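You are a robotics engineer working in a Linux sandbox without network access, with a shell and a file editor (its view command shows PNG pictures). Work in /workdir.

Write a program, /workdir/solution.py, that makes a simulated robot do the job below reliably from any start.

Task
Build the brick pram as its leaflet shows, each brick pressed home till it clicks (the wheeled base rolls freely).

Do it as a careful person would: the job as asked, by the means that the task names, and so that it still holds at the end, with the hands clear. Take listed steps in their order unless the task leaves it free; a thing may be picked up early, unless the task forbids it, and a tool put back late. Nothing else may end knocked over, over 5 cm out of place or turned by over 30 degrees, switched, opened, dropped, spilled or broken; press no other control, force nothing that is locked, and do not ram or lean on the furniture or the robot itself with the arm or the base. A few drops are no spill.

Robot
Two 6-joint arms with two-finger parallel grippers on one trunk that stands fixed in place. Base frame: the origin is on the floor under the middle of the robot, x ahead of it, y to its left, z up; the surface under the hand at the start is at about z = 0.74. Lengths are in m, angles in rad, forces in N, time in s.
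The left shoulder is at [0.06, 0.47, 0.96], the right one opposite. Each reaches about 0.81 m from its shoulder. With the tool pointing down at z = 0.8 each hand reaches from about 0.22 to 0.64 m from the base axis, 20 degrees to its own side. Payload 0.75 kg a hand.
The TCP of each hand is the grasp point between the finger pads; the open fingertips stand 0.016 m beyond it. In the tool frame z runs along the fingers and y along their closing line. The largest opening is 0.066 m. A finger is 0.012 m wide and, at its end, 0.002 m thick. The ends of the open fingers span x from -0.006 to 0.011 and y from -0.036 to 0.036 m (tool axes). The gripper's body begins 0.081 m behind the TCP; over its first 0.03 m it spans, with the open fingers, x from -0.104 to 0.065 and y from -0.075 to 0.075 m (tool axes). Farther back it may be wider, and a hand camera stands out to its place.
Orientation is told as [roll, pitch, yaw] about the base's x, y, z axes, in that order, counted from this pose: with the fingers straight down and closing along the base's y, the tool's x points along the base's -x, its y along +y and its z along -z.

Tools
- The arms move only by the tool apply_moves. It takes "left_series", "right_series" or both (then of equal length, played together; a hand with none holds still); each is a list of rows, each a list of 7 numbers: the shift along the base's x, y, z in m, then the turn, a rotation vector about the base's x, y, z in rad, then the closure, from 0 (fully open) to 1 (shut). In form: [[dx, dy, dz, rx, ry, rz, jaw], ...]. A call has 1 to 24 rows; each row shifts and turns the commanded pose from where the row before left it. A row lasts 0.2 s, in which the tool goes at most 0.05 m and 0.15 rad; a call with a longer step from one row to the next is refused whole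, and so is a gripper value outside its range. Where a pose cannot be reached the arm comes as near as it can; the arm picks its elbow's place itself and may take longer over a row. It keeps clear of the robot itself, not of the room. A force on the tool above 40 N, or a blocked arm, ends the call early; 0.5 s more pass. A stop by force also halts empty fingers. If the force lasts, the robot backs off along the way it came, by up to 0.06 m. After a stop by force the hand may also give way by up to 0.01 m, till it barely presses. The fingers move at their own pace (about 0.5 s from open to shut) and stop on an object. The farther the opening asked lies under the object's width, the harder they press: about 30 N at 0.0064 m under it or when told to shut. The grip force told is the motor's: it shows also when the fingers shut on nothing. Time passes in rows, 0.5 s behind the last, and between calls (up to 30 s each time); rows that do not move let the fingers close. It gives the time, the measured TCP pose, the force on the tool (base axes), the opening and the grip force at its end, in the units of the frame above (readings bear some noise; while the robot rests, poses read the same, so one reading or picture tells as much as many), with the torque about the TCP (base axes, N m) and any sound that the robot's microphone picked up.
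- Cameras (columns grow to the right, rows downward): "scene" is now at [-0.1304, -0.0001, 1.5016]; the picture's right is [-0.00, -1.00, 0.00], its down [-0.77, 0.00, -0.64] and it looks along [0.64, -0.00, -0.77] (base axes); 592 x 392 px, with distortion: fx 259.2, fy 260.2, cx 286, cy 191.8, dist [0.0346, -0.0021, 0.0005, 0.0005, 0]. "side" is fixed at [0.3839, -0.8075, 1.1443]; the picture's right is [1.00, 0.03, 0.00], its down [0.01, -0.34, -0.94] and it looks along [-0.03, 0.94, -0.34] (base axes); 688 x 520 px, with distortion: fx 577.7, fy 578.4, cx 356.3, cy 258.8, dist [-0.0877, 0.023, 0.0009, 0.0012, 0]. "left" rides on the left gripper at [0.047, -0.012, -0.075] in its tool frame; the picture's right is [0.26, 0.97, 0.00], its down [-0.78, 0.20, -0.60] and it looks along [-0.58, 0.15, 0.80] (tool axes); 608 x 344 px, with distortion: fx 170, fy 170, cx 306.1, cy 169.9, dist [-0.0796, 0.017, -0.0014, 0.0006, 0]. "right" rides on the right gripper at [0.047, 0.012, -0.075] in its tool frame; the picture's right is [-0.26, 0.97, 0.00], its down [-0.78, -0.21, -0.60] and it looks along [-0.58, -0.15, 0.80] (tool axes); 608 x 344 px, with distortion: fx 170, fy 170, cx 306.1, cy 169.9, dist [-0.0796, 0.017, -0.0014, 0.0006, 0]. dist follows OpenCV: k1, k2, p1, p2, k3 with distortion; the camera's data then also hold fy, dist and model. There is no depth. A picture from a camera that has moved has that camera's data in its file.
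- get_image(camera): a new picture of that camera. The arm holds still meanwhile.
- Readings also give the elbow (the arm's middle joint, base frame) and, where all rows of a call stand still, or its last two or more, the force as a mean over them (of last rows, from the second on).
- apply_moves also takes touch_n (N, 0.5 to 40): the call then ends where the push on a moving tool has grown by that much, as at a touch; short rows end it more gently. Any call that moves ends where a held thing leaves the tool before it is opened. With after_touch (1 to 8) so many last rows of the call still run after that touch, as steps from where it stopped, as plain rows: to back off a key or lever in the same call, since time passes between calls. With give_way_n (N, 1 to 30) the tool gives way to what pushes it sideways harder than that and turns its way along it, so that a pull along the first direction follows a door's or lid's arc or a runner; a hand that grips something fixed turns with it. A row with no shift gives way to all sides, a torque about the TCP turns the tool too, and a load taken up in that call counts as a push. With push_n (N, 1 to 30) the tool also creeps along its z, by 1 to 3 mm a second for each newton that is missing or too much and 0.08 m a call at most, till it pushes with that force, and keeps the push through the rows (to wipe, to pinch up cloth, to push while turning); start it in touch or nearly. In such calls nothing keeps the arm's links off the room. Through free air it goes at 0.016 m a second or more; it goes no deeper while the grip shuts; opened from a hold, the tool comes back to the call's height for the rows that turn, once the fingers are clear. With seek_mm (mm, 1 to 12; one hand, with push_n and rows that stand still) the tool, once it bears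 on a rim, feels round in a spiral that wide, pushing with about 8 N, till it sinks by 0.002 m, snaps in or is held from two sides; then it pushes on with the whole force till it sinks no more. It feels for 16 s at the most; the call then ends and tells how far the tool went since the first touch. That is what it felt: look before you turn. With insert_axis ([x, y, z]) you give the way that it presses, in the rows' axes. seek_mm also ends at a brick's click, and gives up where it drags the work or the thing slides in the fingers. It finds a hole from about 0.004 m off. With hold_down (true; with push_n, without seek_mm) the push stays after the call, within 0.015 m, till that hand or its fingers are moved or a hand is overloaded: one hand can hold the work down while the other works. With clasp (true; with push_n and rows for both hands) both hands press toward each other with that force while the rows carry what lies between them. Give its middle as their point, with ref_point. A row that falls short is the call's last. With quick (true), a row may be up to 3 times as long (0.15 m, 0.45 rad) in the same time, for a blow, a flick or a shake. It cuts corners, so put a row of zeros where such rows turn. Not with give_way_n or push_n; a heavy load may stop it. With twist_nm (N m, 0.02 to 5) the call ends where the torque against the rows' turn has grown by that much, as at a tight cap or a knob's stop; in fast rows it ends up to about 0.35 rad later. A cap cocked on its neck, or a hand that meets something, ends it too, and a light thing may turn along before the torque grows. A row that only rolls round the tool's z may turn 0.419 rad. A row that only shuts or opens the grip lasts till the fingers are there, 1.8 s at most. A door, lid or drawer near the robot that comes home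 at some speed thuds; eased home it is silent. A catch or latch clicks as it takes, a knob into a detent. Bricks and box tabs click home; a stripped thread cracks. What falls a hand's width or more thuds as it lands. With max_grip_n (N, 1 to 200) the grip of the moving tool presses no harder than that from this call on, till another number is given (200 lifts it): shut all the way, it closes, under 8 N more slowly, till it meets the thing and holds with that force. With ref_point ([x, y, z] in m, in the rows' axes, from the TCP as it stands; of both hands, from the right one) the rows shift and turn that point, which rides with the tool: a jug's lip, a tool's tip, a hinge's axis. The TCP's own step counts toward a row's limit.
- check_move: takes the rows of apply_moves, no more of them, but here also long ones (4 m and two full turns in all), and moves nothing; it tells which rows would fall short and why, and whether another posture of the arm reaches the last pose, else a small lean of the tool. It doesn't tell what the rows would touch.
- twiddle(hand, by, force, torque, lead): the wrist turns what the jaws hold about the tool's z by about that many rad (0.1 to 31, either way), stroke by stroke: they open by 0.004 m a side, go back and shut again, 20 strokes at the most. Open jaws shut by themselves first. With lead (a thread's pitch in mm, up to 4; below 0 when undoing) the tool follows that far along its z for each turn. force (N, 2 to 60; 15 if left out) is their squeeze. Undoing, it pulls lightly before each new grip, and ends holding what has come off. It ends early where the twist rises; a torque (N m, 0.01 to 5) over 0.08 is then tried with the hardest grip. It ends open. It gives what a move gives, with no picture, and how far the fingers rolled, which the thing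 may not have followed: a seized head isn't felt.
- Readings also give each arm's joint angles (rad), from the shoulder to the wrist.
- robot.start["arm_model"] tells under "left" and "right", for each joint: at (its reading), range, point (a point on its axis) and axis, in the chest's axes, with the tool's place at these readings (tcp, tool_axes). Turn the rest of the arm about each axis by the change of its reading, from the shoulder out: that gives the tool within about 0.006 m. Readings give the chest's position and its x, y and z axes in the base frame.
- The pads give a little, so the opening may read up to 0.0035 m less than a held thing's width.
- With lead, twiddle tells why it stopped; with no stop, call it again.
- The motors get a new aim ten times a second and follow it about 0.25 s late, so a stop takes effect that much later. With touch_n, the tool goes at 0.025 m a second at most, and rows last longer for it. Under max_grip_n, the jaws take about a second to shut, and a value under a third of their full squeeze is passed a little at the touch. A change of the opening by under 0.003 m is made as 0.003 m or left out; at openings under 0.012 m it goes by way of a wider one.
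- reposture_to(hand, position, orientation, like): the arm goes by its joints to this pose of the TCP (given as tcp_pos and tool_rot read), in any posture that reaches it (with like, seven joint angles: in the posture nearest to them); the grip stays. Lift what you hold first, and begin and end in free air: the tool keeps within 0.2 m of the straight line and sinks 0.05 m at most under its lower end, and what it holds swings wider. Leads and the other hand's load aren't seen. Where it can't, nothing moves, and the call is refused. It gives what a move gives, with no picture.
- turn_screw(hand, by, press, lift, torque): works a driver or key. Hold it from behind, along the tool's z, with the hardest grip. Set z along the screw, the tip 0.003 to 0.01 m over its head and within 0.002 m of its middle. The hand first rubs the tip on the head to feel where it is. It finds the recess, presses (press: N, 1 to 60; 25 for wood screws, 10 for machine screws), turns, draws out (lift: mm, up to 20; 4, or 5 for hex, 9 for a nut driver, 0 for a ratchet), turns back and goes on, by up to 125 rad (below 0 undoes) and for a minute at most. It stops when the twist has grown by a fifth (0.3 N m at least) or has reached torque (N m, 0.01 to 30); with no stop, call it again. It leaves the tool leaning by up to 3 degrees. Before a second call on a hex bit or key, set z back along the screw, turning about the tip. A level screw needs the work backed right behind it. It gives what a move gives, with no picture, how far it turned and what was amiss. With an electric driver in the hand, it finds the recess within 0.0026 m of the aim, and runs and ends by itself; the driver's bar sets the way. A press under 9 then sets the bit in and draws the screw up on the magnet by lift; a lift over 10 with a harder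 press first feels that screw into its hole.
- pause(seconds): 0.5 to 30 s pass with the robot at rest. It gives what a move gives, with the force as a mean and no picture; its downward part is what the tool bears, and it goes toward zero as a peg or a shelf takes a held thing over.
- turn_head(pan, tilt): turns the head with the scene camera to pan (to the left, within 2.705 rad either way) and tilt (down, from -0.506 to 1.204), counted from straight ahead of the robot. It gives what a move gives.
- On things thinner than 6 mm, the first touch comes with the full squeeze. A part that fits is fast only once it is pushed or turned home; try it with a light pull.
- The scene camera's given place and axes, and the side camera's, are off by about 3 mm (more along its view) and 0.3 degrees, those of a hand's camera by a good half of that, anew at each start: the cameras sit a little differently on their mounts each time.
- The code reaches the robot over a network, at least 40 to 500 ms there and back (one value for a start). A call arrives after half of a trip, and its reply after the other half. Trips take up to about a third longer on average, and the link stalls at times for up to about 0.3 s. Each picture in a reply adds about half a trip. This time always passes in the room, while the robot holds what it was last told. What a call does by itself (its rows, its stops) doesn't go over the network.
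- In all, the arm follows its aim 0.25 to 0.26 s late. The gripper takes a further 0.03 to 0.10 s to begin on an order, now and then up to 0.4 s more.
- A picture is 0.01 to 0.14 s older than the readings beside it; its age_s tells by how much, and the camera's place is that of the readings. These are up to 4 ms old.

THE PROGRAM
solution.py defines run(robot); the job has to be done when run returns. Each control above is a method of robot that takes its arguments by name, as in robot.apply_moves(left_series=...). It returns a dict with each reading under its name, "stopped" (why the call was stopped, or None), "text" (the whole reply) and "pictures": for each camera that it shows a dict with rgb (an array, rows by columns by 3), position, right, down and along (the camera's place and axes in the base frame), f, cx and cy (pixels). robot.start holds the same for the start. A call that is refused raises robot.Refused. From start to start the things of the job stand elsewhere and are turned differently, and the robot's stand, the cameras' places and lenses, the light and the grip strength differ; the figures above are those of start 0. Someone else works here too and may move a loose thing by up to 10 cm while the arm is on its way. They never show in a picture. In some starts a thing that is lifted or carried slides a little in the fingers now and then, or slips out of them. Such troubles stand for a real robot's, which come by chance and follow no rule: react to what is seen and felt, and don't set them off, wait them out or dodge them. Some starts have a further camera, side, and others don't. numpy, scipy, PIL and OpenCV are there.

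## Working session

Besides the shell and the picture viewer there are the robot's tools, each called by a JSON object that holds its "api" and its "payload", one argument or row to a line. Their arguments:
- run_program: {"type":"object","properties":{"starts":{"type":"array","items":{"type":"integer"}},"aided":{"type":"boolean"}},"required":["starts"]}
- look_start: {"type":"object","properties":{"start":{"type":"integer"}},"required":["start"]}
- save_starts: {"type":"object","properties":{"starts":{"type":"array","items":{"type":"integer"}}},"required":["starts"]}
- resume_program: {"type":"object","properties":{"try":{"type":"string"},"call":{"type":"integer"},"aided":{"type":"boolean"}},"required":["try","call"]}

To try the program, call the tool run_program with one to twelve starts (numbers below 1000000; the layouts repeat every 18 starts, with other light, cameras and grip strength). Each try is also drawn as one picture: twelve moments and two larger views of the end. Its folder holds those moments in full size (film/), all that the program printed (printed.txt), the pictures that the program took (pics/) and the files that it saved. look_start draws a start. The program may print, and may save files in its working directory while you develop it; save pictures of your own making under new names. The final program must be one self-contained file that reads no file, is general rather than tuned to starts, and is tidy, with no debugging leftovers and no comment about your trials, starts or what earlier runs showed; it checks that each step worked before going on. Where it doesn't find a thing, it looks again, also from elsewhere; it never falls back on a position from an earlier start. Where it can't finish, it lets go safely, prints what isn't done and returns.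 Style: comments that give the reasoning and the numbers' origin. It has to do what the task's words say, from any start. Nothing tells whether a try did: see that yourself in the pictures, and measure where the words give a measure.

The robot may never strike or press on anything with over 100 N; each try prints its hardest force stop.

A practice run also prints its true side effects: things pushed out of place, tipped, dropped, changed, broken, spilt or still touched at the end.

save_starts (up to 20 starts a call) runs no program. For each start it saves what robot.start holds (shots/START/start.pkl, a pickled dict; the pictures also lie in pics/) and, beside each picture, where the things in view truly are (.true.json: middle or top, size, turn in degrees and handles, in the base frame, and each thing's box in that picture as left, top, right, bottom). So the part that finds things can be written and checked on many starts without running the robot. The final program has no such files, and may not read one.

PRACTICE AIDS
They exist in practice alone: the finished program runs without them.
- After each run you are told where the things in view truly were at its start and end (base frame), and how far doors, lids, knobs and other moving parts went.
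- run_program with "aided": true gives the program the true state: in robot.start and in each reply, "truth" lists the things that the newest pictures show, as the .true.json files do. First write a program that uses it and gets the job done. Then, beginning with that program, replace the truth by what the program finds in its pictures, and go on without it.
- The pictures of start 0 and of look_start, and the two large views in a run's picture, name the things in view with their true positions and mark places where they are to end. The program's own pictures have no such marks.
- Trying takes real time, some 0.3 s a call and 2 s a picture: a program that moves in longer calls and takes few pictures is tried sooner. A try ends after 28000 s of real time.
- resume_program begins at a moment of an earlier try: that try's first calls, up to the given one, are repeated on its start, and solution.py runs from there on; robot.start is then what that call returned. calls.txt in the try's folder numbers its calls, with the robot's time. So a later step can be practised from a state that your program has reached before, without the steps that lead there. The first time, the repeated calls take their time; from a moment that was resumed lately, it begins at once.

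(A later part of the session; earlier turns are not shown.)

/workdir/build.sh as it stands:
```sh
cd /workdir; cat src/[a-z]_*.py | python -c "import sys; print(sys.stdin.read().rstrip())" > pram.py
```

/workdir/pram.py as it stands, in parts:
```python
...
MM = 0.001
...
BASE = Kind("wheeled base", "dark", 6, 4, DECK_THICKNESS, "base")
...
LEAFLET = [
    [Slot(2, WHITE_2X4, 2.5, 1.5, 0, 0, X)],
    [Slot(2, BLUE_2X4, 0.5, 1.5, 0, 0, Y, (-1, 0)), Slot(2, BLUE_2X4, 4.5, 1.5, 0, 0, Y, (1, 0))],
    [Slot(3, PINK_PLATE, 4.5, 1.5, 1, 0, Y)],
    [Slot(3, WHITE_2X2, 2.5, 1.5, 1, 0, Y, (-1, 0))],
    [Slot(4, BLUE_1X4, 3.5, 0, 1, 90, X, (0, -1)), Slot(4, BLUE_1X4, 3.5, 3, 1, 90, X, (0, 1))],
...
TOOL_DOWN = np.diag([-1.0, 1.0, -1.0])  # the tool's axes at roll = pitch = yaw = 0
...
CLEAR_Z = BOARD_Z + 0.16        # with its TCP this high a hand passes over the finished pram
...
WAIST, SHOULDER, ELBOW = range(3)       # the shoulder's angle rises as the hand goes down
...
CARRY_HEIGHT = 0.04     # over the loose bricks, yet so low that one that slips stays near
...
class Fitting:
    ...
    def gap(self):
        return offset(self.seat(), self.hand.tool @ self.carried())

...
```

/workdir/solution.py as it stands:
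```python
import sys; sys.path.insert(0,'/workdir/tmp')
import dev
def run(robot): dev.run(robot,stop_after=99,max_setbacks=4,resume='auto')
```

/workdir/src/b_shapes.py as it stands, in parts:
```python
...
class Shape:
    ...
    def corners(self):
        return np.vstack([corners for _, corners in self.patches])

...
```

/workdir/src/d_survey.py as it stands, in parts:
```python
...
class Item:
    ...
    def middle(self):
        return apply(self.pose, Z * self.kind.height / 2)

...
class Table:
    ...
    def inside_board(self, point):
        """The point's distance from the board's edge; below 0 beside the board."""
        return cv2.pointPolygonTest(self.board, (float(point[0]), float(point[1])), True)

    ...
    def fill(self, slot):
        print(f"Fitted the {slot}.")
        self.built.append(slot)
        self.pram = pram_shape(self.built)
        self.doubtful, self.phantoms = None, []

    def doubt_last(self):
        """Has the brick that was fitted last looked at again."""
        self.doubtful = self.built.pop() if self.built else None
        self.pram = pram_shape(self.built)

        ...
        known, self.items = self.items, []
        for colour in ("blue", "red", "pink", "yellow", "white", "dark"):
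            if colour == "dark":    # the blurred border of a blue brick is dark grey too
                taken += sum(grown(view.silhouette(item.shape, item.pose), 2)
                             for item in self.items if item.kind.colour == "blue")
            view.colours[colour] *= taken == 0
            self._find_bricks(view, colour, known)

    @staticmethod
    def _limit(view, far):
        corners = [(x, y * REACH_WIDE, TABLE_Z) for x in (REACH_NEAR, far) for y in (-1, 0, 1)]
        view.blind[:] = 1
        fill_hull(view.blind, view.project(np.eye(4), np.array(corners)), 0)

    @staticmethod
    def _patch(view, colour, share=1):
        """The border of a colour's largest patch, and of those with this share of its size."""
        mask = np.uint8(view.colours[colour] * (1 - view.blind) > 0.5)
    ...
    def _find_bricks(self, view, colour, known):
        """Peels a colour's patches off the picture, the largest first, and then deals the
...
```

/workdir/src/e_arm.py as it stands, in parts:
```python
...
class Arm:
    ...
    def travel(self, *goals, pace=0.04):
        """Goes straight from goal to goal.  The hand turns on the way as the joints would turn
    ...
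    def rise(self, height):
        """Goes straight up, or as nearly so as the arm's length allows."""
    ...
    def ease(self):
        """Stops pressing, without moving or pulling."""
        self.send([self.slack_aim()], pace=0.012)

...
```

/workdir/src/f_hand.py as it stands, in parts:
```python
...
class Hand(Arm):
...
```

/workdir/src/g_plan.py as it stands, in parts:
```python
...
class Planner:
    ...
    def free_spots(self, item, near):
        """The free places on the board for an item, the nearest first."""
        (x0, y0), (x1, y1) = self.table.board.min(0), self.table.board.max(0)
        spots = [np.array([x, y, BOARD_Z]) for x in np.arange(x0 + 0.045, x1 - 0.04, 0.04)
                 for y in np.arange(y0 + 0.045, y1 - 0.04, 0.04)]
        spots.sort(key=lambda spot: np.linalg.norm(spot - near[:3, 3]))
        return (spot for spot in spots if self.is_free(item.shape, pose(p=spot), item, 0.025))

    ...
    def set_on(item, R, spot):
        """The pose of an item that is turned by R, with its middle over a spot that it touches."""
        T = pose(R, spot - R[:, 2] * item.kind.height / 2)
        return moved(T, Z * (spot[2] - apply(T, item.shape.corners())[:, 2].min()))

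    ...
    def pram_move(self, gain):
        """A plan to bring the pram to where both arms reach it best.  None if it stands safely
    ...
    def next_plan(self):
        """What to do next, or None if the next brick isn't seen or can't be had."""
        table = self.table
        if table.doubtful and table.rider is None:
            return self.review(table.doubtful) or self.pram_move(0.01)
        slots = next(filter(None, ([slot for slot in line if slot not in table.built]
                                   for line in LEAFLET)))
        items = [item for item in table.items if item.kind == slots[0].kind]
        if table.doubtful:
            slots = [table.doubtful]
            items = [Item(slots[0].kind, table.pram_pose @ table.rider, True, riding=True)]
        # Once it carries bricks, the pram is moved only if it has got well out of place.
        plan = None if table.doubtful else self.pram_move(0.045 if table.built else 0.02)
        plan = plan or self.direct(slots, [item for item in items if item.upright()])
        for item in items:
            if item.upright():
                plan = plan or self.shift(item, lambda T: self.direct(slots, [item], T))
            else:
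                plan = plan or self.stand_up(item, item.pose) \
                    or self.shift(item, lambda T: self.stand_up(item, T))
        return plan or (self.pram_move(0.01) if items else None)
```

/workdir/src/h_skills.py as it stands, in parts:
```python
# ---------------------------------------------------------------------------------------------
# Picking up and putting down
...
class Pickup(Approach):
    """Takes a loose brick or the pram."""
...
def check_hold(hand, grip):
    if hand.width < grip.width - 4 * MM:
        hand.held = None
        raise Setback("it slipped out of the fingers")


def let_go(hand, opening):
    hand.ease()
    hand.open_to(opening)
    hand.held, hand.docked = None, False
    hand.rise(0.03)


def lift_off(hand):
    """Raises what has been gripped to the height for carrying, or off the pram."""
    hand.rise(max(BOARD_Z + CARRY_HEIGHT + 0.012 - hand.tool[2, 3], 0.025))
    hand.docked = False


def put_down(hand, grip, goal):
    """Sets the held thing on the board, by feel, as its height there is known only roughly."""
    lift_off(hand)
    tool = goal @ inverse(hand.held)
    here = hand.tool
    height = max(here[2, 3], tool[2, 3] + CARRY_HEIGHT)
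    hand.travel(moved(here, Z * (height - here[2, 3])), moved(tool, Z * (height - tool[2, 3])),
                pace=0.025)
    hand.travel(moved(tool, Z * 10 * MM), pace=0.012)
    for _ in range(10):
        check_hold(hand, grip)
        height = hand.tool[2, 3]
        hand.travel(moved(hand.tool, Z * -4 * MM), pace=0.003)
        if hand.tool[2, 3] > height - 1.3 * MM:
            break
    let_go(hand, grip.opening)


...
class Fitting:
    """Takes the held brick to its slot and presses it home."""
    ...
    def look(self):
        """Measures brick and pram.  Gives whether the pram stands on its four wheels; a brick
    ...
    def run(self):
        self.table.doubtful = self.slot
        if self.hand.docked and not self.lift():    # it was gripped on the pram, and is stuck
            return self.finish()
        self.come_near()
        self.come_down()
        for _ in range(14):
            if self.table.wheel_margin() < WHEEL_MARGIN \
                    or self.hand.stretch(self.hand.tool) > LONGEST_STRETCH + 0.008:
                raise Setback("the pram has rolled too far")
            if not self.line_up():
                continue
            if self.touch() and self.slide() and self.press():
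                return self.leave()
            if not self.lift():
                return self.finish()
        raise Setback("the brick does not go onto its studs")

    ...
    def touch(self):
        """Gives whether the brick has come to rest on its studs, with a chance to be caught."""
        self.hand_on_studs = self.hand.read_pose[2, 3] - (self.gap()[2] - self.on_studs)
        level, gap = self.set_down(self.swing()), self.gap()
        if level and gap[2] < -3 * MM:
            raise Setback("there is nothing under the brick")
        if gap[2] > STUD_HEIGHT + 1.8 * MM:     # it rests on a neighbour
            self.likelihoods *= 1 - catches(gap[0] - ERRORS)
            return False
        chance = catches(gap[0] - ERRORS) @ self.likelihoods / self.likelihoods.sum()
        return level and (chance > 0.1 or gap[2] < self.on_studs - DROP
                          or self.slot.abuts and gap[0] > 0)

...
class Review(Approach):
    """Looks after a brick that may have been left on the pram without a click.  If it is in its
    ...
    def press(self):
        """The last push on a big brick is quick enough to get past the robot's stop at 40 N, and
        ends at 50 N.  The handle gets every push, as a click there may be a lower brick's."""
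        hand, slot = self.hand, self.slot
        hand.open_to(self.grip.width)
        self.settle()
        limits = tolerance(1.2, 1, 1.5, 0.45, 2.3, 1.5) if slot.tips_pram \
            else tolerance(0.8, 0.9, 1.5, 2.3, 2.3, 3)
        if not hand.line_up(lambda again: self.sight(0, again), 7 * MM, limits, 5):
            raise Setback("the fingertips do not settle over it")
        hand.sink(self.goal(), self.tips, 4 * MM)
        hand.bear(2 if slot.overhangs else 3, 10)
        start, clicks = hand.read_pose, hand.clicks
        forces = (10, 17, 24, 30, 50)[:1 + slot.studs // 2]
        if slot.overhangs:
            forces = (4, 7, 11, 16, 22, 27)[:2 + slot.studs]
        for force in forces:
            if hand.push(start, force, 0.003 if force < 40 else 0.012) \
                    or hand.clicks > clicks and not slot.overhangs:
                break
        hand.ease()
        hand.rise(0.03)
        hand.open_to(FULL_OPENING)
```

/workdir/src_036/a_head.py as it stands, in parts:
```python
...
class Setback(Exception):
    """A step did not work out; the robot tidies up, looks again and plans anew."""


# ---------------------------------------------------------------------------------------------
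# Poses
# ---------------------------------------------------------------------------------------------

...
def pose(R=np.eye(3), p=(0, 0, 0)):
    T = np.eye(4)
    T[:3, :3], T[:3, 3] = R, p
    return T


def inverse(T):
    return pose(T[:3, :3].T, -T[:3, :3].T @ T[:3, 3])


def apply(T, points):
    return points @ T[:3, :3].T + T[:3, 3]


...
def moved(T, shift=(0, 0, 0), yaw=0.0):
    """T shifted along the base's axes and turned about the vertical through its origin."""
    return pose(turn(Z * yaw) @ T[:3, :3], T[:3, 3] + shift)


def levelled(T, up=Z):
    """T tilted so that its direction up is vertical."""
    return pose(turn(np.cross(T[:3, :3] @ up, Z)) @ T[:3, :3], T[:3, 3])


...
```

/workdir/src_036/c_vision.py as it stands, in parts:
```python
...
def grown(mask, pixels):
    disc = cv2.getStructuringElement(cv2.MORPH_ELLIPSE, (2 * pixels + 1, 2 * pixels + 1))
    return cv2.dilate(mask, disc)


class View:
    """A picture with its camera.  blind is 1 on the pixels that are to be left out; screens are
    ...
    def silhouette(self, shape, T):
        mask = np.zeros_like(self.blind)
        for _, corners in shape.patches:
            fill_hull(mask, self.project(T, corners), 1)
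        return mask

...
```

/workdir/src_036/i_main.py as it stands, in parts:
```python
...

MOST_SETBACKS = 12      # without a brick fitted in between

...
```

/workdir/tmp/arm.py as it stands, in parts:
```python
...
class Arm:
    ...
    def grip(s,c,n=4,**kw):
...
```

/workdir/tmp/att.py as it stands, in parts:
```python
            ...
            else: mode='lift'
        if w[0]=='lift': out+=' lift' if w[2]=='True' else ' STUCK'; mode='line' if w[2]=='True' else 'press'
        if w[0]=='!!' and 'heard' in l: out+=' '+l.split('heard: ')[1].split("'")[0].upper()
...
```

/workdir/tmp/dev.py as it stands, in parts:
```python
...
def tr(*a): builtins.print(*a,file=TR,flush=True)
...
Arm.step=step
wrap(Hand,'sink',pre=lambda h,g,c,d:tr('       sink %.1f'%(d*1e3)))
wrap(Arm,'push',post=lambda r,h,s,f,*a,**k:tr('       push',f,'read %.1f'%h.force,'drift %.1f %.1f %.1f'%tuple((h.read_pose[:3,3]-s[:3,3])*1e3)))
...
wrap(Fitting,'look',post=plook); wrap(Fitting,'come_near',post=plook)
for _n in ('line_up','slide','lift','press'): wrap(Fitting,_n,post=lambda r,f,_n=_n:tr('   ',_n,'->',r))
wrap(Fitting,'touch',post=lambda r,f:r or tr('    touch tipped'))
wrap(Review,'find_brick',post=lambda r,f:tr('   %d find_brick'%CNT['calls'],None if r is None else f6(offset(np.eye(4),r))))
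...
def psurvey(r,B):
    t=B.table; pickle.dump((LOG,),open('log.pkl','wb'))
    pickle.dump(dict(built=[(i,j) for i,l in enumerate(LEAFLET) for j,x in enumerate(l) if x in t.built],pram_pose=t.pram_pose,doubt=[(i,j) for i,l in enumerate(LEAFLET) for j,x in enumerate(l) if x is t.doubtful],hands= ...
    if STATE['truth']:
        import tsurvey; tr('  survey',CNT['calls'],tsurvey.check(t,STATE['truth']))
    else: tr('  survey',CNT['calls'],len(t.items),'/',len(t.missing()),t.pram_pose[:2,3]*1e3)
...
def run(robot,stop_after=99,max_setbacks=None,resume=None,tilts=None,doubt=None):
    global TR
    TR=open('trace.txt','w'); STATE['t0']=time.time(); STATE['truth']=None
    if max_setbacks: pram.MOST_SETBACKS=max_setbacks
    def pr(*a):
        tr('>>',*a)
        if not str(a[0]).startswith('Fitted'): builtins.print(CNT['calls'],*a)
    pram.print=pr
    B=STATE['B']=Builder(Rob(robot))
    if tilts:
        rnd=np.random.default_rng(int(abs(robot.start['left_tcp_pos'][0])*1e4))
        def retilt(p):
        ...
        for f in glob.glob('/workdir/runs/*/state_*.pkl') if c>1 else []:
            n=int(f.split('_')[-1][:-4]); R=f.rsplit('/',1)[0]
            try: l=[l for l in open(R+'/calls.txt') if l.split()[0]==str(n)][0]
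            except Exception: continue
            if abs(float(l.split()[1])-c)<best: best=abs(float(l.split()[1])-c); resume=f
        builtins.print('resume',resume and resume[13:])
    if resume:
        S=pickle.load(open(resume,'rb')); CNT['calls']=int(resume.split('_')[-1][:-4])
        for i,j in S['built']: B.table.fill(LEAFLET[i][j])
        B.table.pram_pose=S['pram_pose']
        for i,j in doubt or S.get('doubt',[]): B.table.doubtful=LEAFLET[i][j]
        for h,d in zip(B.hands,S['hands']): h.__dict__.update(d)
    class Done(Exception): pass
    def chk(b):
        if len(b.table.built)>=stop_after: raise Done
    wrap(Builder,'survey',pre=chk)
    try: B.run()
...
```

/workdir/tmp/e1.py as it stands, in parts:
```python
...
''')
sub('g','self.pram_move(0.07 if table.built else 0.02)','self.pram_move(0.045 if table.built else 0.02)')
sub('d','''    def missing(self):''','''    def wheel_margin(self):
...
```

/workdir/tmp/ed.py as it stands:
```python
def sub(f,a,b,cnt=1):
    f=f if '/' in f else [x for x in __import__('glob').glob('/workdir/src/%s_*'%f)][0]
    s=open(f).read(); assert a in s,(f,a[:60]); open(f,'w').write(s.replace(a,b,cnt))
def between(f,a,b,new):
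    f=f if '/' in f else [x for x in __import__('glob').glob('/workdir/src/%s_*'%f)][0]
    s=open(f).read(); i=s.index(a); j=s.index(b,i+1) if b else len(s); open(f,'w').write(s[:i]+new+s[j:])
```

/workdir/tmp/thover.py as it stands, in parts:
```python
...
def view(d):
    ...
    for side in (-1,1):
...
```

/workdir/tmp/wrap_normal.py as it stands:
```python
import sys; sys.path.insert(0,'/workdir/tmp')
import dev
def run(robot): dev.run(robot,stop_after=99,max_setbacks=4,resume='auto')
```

```bash
cd /workdir && cat > tmp/e3.py <<'E'
import sys; sys.path.insert(0,'tmp')
from ed import *
sub('h','(4, 7, 11, 16, 22, 27)[:2 + slot.studs]','(4, 6.5, 8.5, 14, 20, 27)[:2 + slot.studs]')
sub('h','''raise Setback("the brick does not go onto its studs")''','''raise Misfit("the brick does not go onto its studs")''')
sub('h','''raise Setback("there is nothing under the brick")''','''raise Misfit("there is nothing under the brick")''')
sub('a','''    """A step did not work out; the robot tidies up, looks again and plans anew."""
''','''    """A step did not work out; the robot tidies up, looks again and plans anew."""


class Misfit(Setback):
    """A setback that may be due to the brick beneath."""
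''')
sub('d','''    @staticmethod
    def _limit(view, far):''','''    def search(self, view):
        """Adds the bricks of the next one's colour that a hand camera sees near the board."""
        colour, known, self.items = self.missing()[0].kind.colour, self.items, []
        view.blind = np.maximum(view.blind, grown(view.silhouette(self.pram, self.pram_pose), 8))
        view.colours[colour] *= 1 - view.blind
        self._find_bricks(view, colour, known)
        found = [item for item in self.items if self.inside_board(item.middle()) > -0.1]
        self.items = found + [old for old in known if old.kind.colour != colour or all(
            np.linalg.norm(old.middle() - item.middle()) > 0.025 for item in found)]

    @staticmethod
    def _limit(view, far):''')
between('i','MOST_SETBACKS = 12',None,'''MOST_PLANS = 20         # without getting on by a brick


class Builder:
    def __init__(self, robot):
        self.robot = robot
        self.hands = [Hand(robot, "left"), Hand(robot, "right")]
        self.table = Table()
        self.planner = Planner(self.table, self.hands)

    def park(self):
        for hand in self.hands:
            if not hand.parked:
                hand.park()

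    def survey(self):
        self.park()
        self.table.survey(View(self.robot.get_image(camera="scene")["pictures"]["scene"]))

    def search(self):
        """Looks for the next brick from over the board, and gives a plan for it.  If it is not
        there, its own slot on the pram is looked at next."""
        table = self.table
        table.phantoms = []
        for hand in self.hands:
            for ahead in (0.08, 0.23):
                place = (min(table.board[:, 0].min() + ahead, 0.52),
                         hand.kinematics.points[SHOULDER, 1] / 2, CLEAR_Z + 0.03)
                hand.travel(pose(TOOL_DOWN, place))
                table.search(hand.look())
            hand.park()
            plan = self.planner.next_plan()
            if plan:
                return plan
        table.doubtful, table.rider = table.missing()[0], None
        raise Setback("the brick is not in view or out of reach")

    def carry_out(self, plan):
        if plan.slot and plan.item is self.table.pram:
            return Review(self.table, plan).run()
        pickup = Pickup(self.table, plan)
        pickup.run()
        if plan.slot:
            return Fitting(self.table, plan).run()
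        put_down(plan.hand, plan.grip, plan.goal)
        if pickup.is_pram:
            self.table.pram_pose = plan.goal
        else:
            pickup.item.inspected, self.table.doubtful = False, None

    def put_back(self, plan):
        """Takes a held brick up over the pram and back to the board."""
        hand, table, item = plan.hand, self.table, plan.item
        hand.ease()
        hand.rise(max(apply(table.pram_pose, table.pram.corners())[:, 2].max() + 0.04
                      - hand.tool[2, 3], 0.025))
        goal = item.pose
        if item.riding:
            spot = next(self.planner.free_spots(item, goal), goal[:3, 3])
            goal = self.planner.set_on(item, levelled(goal)[:3, :3], spot)
        put_down(hand, plan.grip, goal)
        table.doubtful = None

    def tidy_up(self, plan):
        """After a setback: sets down what is held and takes the hand away."""
        hand = plan.hand
        try:
            if hand.held is not None and hand.width > plan.grip.width - 4 * MM:
                if not hand.docked and plan.item is not self.table.pram:
                    return self.put_back(plan)
                lower(hand, plan.grip)
        except Setback as setback:
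            print(f"It could not be put back: {setback}.")
        let_go(hand, max(hand.width, plan.grip.opening))

    def work(self):
        """Makes one plan and carries it out."""
        self.survey()
        plan = self.planner.next_plan() or self.search()
        try:
            self.carry_out(plan)
        except Setback as setback:
            kind = BASE if plan.item is self.table.pram else plan.item.kind
            self.planner.failures.append((plan.hand, kind, plan.grip))
            self.tidy_up(plan)
            if isinstance(setback, Misfit) and not self.table.doubtful:
                self.table.doubt_last()
            raise

    def run(self):
        self.robot.turn_head(pan=0.0, tilt=0.98)    # the middle of the table, from the head
        most, plans = 0, 0
        while self.table.missing() and plans < MOST_PLANS:
            slot = self.table.missing()[0]
            try:
                self.work()
            except Setback as setback:
                print(f"Setback at the {slot}: {setback}.")
            plans = 0 if len(self.table.built) > most else plans + 1
            most = max(most, len(self.table.built))
        try:
            self.park()
        except Setback as setback:
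            print(f"The hands could not be parked: {setback}.")
        missing = self.table.missing()
        print("Not fitted: " + ", ".join(map(str, missing)) if missing else "The pram is built.")


def run(robot):
    Builder(robot).run()
''')
between('h','def put_down(','# ------','''def lower(hand, grip):
    """Lowers the held thing till it stands, by feel, as that height is known only roughly."""
    for _ in range(20):
        check_hold(hand, grip)
        height = hand.tool[2, 3]
        hand.travel(moved(hand.tool, Z * -4 * MM), pace=0.003)
        if hand.tool[2, 3] > height - 1.3 * MM:
            break


def put_down(hand, grip, goal):
    lift_off(hand)
    tool = goal @ inverse(hand.held)
    here = hand.tool
    height = max(here[2, 3], tool[2, 3] + CARRY_HEIGHT)
    hand.travel(moved(here, Z * (height - here[2, 3])), moved(tool, Z * (height - tool[2, 3])),
                pace=0.025)
    hand.travel(moved(tool, Z * 10 * MM), pace=0.012)
    lower(hand, grip)
    let_go(hand, grip.opening)


''')
sub('h','''        if level and gap[2] < -3 * MM:
''','''        if level and gap[2] < -3 * MM:
            self.hand.docked = False
''')
# dev wrapper
d='/workdir/tmp/dev.py'
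sub(d,"post=lambda r,f,_n=_n:tr(","post=lambda r,f,*a,_n=_n,**k:tr(")
sub(d,"pre=lambda h,g,c,d:tr('       sink %.1f'%(d*1e3))","pre=lambda h,g,c,d,sw=0:tr('       sink %.1f swing %.1f'%(d*1e3,sw*1e3))")
sub(d,"r or tr('    touch tipped')","r or tr('    touch -> False')")
sub(d,"pram.MOST_SETBACKS=max_setbacks","pram.MOST_PLANS=max_setbacks")
sub(d,"built=[(i,j) for i,l in enumerate(LEAFLET) for j,x in enumerate(l) if x in t.built]","v=2,built=[[(i,j) for i,l in enumerate(LEAFLET) for j,x in enumerate(l) if x is b][0] for b in t.built]")
sub(d,"        for i,j in S['built']: B.table.fill(LEAFLET[i][j])","        old=lambda i,j:(i,j) if S.get('v') else {(0,0):(1,0),(1,0):(2,0),(1,1):(0,0)}.get((i,j),(i+1,j))\n        S['built']=[old(*x) for x in S['built']]; S['doubt']=[old(*x) for x in S.get('doubt',[])]\n        for i,j in S['built']: B.table.fill(LEAFLET[i][j])")
sub('/workdir/tmp/att.py',"        if w[0]=='lift': out+=","        if w[0]=='touch': mode='lift'\n        if w[0]=='lift': out+=")
E
python3 tmp/e3.py && sh build.sh && python3 -c "import pram" && cat tmp/tplan.py | head -40 && ls shots | tr '\n' ' '
```

```text
import sys; sys.path.insert(0,'/workdir/tmp')
from tsurvey import *
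class R: pass
import pram; pram.print=lambda *a:None
def true_item(x):
    k=NAME[x['name']]; yaw=x['yaw']-(0 if 'slope' in x['name'] else 90)
    if x['tilt']>45: T=pose(turn(Z*yaw*DEG),(*x['centre'][:2],x['foot_top_z'][0]+.001))@rests(k)[1]
    else: T=pose(turn(Z*yaw*DEG),(*x['centre'][:2],x['foot_top_z'][0]))
    return Item(k,T)
def d(plan,start):
    g=plan.grip; T=plan.goal@g.tool
    return '%s%+d%s(%d,%d)'%(plan.hand.side[0].upper(),round(g.tilt/DEG),'xyXY'[np.argmax(np.r_[T[:2,0],-T[:2,0]])].swapcase(),plan.hand.stretch(start@g.tool)*1e3,plan.hand.stretch(T)*1e3)
if __name__=='__main__':
  for s in map(int,sys.argv[1:]) if sys.argv[1:] else range(18):
    st=pickle.load(open(f'shots/{s}/start.pkl','rb')); v=View(st['pictures']['scene']); truth=json.load(open(f'shots/{s}/pics/000_scene.true.json'))['things']
    allt={}
    for cam in('scene','left','right','side'):
        try:
            for x in json.load(open(f'shots/{s}/pics/000_{cam}.true.json'))['things']: allt[(x['name'],tuple(x['centre']))]=x
        except FileNotFoundError: pass
    truth=list(allt.values())
    t=Table(); t.survey(v); r=R(); r.start=st; H=[Hand(r,h) for h in('left','right')]; P=Planner(t,H)
    t.items=[true_item(x) for x in truth if x['name'] in NAME]; b=[x for x in truth if 'base' in x['name']][0]; t.pram_pose=pose(p=(*b['centre'][:2],BOARD_Z+DECK_HEIGHT))
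    out=[]; t0=time.time()
    for it in range(40):
        if not t.missing(): break
        p=P.next_plan()
        if not p: out.append('STUCK'); break
        if p.item is t.pram: out.append('pram->%.2f,%.2f '%tuple(p.goal[:2,3])+d(p,t.pram_pose)); t.pram_pose=p.goal
        elif p.slot: out.append(d(p,p.item.pose) if p.slot.slim or p.slot.overhangs else '.'); t.fill(p.slot); t.items.remove(p.item)
        else: out.append('MOVE '+p.item.kind.name+d(p,p.item.pose)+' up %.2f'%p.goal[2,2]); p.item.pose=p.goal if p.goal[2,2]<0.9 or p.goal[2,2]>0.999 else pose(p=(*p.goal[:2,3],BOARD_Z))
    print(s,'%.0fs'%(time.time()-t0),' '.join(out))
0 1 10 11 12 13 14 15 16 17 2 3 4 5 6 7 8 9 
```

```bash
cd /workdir && sed -i "s/if p.slot.slim or p.slot.overhangs else '.'/if p.slot.step in (2,6) and p.slot.closing[0] or p.slot.kind==PINK_PLATE else '.'/; s/t.fill(p.slot); t.items.remove(p.item)/t.doubtful=p.slot; rv=P.review(p.slot); out.append(d(rv,t.pram_pose) if rv and p.slot.kind==BLACK_PLATE else '' if rv else 'NOREVIEW'); t.fill(p.slot); t.items.remove(p.item)/" tmp/tplan.py && (python3 tmp/tplan.py 0 1 2 3 4 5 6 7 8 > tmp/p1.txt & python3 tmp/tplan.py 9 10 11 12 13 14 15 16 17 > tmp/p2.txt; wait; cat tmp/p1.txt tmp/p2.txt | tr -s ' ' | sed 's/\. /./g' | cut -c1-230)
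```

```text
0 0s pram->0.33,-0.00 L+20X(528,509) L+20y(372,498) ..L+20y(351,498) ....L+20y(267,466) .....L+12y(511,511)
1 0s pram->0.34,-0.00 R+20X(547,512) L+20y(436,503) ..L+20y(411,503) ....L+20y(325,470) .....L+12y(515,515)
2 0s pram->0.40,-0.00 L+36X(554,518) L+28y(453,526) ..L+28y(449,526) ....L+20y(372,508) .....L-26Y(518,518)
3 0s pram->0.36,-0.00 R+20X(547,520) L+20y(443,515) ..L+20y(419,515) ....L+20y(335,481) .....L+12y(525,525)
4 0s pram->0.35,-0.00 R+20X(546,518) L+20y(442,512) ..L+20y(419,512) ....L+20y(334,478) .....L+12y(523,523)
5 0s pram->0.40,-0.00 R+30X(539,525) L+28y(473,526) ..L+28y(457,525) ....L+20y(379,507) .....L+12y(552,552)
6 0s pram->0.40,0.01 L+20X(548,524) L+20y(449,529) ..L+20y(447,529) ....L+20y(371,490) .....L+12y(535,535)
7 1s pram->0.36,-0.00 R+20X(477,521) L+20y(432,516) ..L+20y(396,516) ....R+20Y(367,482) ..MOVE yellow roundR+20Y(226,224) up 0.00 MOVE yellow roundR+40y(296,278) up 0.98 ...L+12y(526,526)
8 0s pram->0.36,-0.00 R+20X(477,521) L+20y(432,516) ..L+20y(396,517) ....R+20Y(367,482) .....L+12y(526,526)
9 0s pram->0.46,-0.00 L+42X(575,534) L+35y(494,550) ..L+35y(498,549) ....L+20y(422,540) .....L-26Y(552,552)
10 0s pram->0.40,-0.00 R+30X(557,525) L+28y(473,526) ..L+28y(460,525) ....L+20y(383,507) .....R+12Y(551,551)
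11 0s pram->0.46,-0.00 R+42X(567,535) L+35y(510,552) ..L+35y(506,551) ....L+20y(431,542) .....R-26y(555,555)
12 0s pram->0.40,-0.00 L+36X(554,517) L+28y(453,525) ..L+28y(449,525) ....L+20y(372,507) .....R+12Y(551,551)
13 0s pram->0.36,-0.08 R+20X(470,452) R+20Y(333,459) ..L+35y(444,533) ....L+20y(378,543) ....pram->0.36,-0.00 R+20X(449,516) .L+12y(524,524)
14 0s pram->0.40,-0.00 R+36X(549,516) L+20y(483,542) ..L+20y(464,543) ....L+20y(379,504) .....L+12y(549,549)
15 0s pram->0.35,-0.00 L+20X(524,517) L+20y(398,510) ..L+20y(389,511) ....L+20y(310,477) .....L+12y(521,521)
16 0s pram->0.35,0.01 L+20X(515,504) L+20y(399,500) ..L+20y(394,500) ....L+20y(318,465) .....L+12y(510,510)
17 0s pram->0.33,0.01 L+20X(494,494) L+20y(362,486) ..L+20y(353,486) ....L+20y(275,453) .....L+12y(498,498)
```

```bash
cd /workdir && python3 - <<'E'
import sys; sys.path.insert(0,'tmp')
from ed import *
sub('g','self.pram_move(0.045 if table.built else 0.02)','self.pram_move(0.07 if table.built else 0.02)')
E
sh build.sh; sed -i 's/max_setbacks=4/max_setbacks=6/' tmp/wrap_normal.py; cp tmp/wrap_normal.py solution.py; sed -n '1621,1624p' runs/036_start16/calls.txt
```

```text
1621 2350.5 s apply_moves
1622 2351.7 s reposture_to
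1623 2352.2 s get_image
1624 2354.8 s apply_moves
```

{"api": "resume_program", "payload": {
  "try": "036_start16",
  "call": 1623,
  "aided": true
}}

```text
start 16: the program ran to its end; ended at 2570 s after 127 calls; force stops 0; side effects: none; picture: runs/037_start16/film.png
truly, at the start (base frame, m): dark grey wheeled base middle [0.46, 0.07, 0.767], turned 0.0 degrees; blue two-by-four brick middle [0.342, -0.334, 0.757], turned -73.0 degrees; white two-by-four brick middle [0.377, 0.292, 0.761], turned 91.0 degrees; blue two-by-four brick middle [0.441, 0.262, 0.761], turned 93.0 degrees; white two-by-two brick middle [0.443, 0.41, 0.761], turned 94.0 degrees; pink two-by-two building plate middle [0.446, 0.343, 0.754], turned 86.0 degrees; blue one-by-four brick middle [0.32, -0.198, 0.761], turned 87.0 degrees; blue one-by-four brick middle [0.319, -0.102, 0.761], turned 91.0 degrees; red two-by-four brick middle [0.446, -0.098, 0.761], turned 91.0 degrees; red two-by-four brick middle [0.38, 0.391, 0.761], turned 91.0 degrees; red two-by-four sloped brick middle [0.378, -0.101, 0.761], turned 2.0 degrees; yellow round brick middle [0.323, 0.42, 0.761], turned -91.0 degrees; yellow round brick middle [0.458, -0.164, 0.761], turned 166.0 degrees; yellow one-by-four brick middle [0.319, 0.242, 0.761], turned 90.0 degrees; black one-by-four building plate middle [0.321, 0.344, 0.754], turned -92.0 degrees; toy wheel middle [0.427, 0.03, 0.763], turned to 0.0 degrees (shut 0.0, open 360.0)
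truly, at the end (base frame, m): dark grey wheeled base middle [0.371, 0.018, 0.767], turned 8.0 degrees; blue two-by-four brick middle [0.339, 0.014, 0.793], turned -82.0 degrees; white two-by-four brick middle [0.371, 0.019, 0.793], turned 98.0 degrees; blue two-by-four brick middle [0.402, 0.023, 0.793], turned 98.0 degrees; white two-by-two brick middle [0.371, 0.019, 0.812], turned 98.0 degrees; pink two-by-two building plate middle [0.402, 0.023, 0.805], turned 98.0 degrees; blue one-by-four brick middle [0.383, 0.045, 0.812], turned 8.0 degrees; blue one-by-four brick middle [0.39, -0.003, 0.812], turned 8.0 degrees; red two-by-four brick middle [0.339, 0.014, 0.812], turned 98.0 degrees; red two-by-four brick middle [0.339, 0.014, 0.831], turned 98.0 degrees; red two-by-four sloped brick middle [0.339, 0.014, 0.85], turned -172.0 degrees; yellow round brick middle [0.407, 0.048, 0.831], turned -79.0 degrees; yellow round brick middle [0.414, 0.0, 0.831], turned 164.0 degrees; yellow one-by-four brick middle [0.41, 0.024, 0.85], turned 98.0 degrees; black one-by-four building plate middle [0.411, 0.024, 0.863], turned -82.0 degrees
truly, parts that move: toy wheel turns from 0 (shut) to 360 (open) degrees: 0 at the start, -240 to 139.5 on the way, -97.6 at the end
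resume /036_start16/state_1623.pkl
1750 The pram is built.
built 14 {'move': 91, 'pic': 36, 'calls': 1750} 258s
```

```bash
cd /workdir
python3 tmp/att.py 037s16 | cut -c1-200; grep -v -E 'mount|step|urge' runs/037_start16/trace.txt | grep -A22 -E '^== .*wheeled base' | grep -v -E 'survey|near' | cut -c1-125 | head -48
```

```text
-- runs/037_start16
== 1629 left yellow 1x4 -> [40. 0. 57.6] tilt 20  [ 0.1 -0.9]  514
  1657 n6 x-0.50 r-0.4 p-0.7 w0.5 y/z/N: 2.2/5.4/3 1.1/5.1/2 POP -0.2/4.4/1 IN(x-0.69) press CLICK 2.9 True end(-0.06 -0.47)
== 1670 left wheeled base -> [40. 0. 57.6] tilt 12  [ 0.1 -1. ]  525
 CLICK
== 1696 left black 1x4 plate -> [40. 0. 76.8] tilt 20  [ 0.1 -0.9]  516
  1715 n3 x-0.58 r-0.0 p-0.2 w-0.2 y/z/N: 1.5/4.3/3 1.3/4.2/2 -0.1/2.8/0 IN(x-0.14) press 2.8 True end(-0.17 -0.19)
== 1728 left wheeled base -> [40. 0. 76.8] tilt 12  [ 0.1 -1. ]  511
== call 1670 real 76s: left wheeled base -> [40.   0.  57.6] tilt 12 camside [ 0.1 -1. ] stretch 525
   1674 find_brick  -0.14  -0.07   2.15   0.38  -0.26  -0.26
    1677 pick  -2.05   0.97   8.49  -0.05   0.06   0.24  lean -1.8 1.1 sup 0.74
    1681 pick  -0.81   0.07   5.10  -0.04  -0.22   0.31  lean -1.8 1.1 sup 0.74
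       sink 4.0 swing 0.0
       push 4 read 6.1 drift 0.1 0.2 -0.3
       push 6.5 read 11.3 drift -0.3 0.5 -0.9
     !! 1688 apply_moves ['heard: click']
       push 8.5 read 13.2 drift -0.8 0.1 -1.2
       push 14 read 19.3 drift -0.1 -0.0 -1.1
   1693 find_brick  -0.09  -0.05   0.43   0.01   0.06  -0.35
== call 1696 real 133s: left black 1x4 plate -> [40.   0.  76.8] tilt 20 camside [ 0.1 -0.9] stretch 516
    1700 pick  -1.03   0.66  12.95  -0.19  -0.15   0.03  lean -0.0 2.1 sup 1.00
    1703 pick  -0.53  -0.29  -0.49   0.13   0.11   0.17  lean -0.0 2.1 sup 1.00
    1708 gap   -5.59   1.78  24.43  -1.40  -0.61   3.40 load -0.9  held   0.11  -0.34   0.67   0.01  -0.59  -0.28  tip 0.0 0.
    1710 gap    0.28   1.62  16.22   0.37  -0.04  -0.17 load -1.1  held   0.07  -0.38   0.76   0.01  -0.28  -0.25  tip -0.0 0
    1712 gap   -0.04   1.11   7.16  -0.16  -0.01   0.06 load  0.6  held   0.04  -0.37   0.68  -0.05  -0.22  -0.25  tip 0.0 -0
    line_up -> True
       sink 4.6 swing 0.0
    1715 gap   -0.58   1.52   4.34  -0.03  -0.16  -0.19 load  2.7  held   0.06  -0.38   0.72  -0.25  -0.58  -0.33  tip -0.1 -
--
== call 1728 real 197s: left wheeled base -> [40.   0.  76.8] tilt 12 camside [ 0.1 -1. ] stretch 511
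   1732 find_brick   0.04   0.06   1.37  -0.02   0.24   0.07
    1735 pick   0.58   0.46   6.72  -0.15   0.09   0.29  lean -1.9 1.0 sup 0.74
       sink 4.0 swing 0.0
       push 4 read 7.6 drift 0.1 -0.0 -0.2
       push 6.5 read 8.9 drift -0.0 0.1 -0.3
       push 8.5 read 9.9 drift -0.4 0.5 -2.5
     !! 1742 apply_moves ['heard: click']
       push 14 read 16.8 drift -1.5 0.2 -3.4
       push 20 read 21.5 drift -1.5 0.3 -3.4
       push 27 read 27.2 drift -1.4 0.4 -3.4
   1748 find_brick  -0.14   0.05   0.02  -0.14   0.15  -0.23
>> The pram is built.
```

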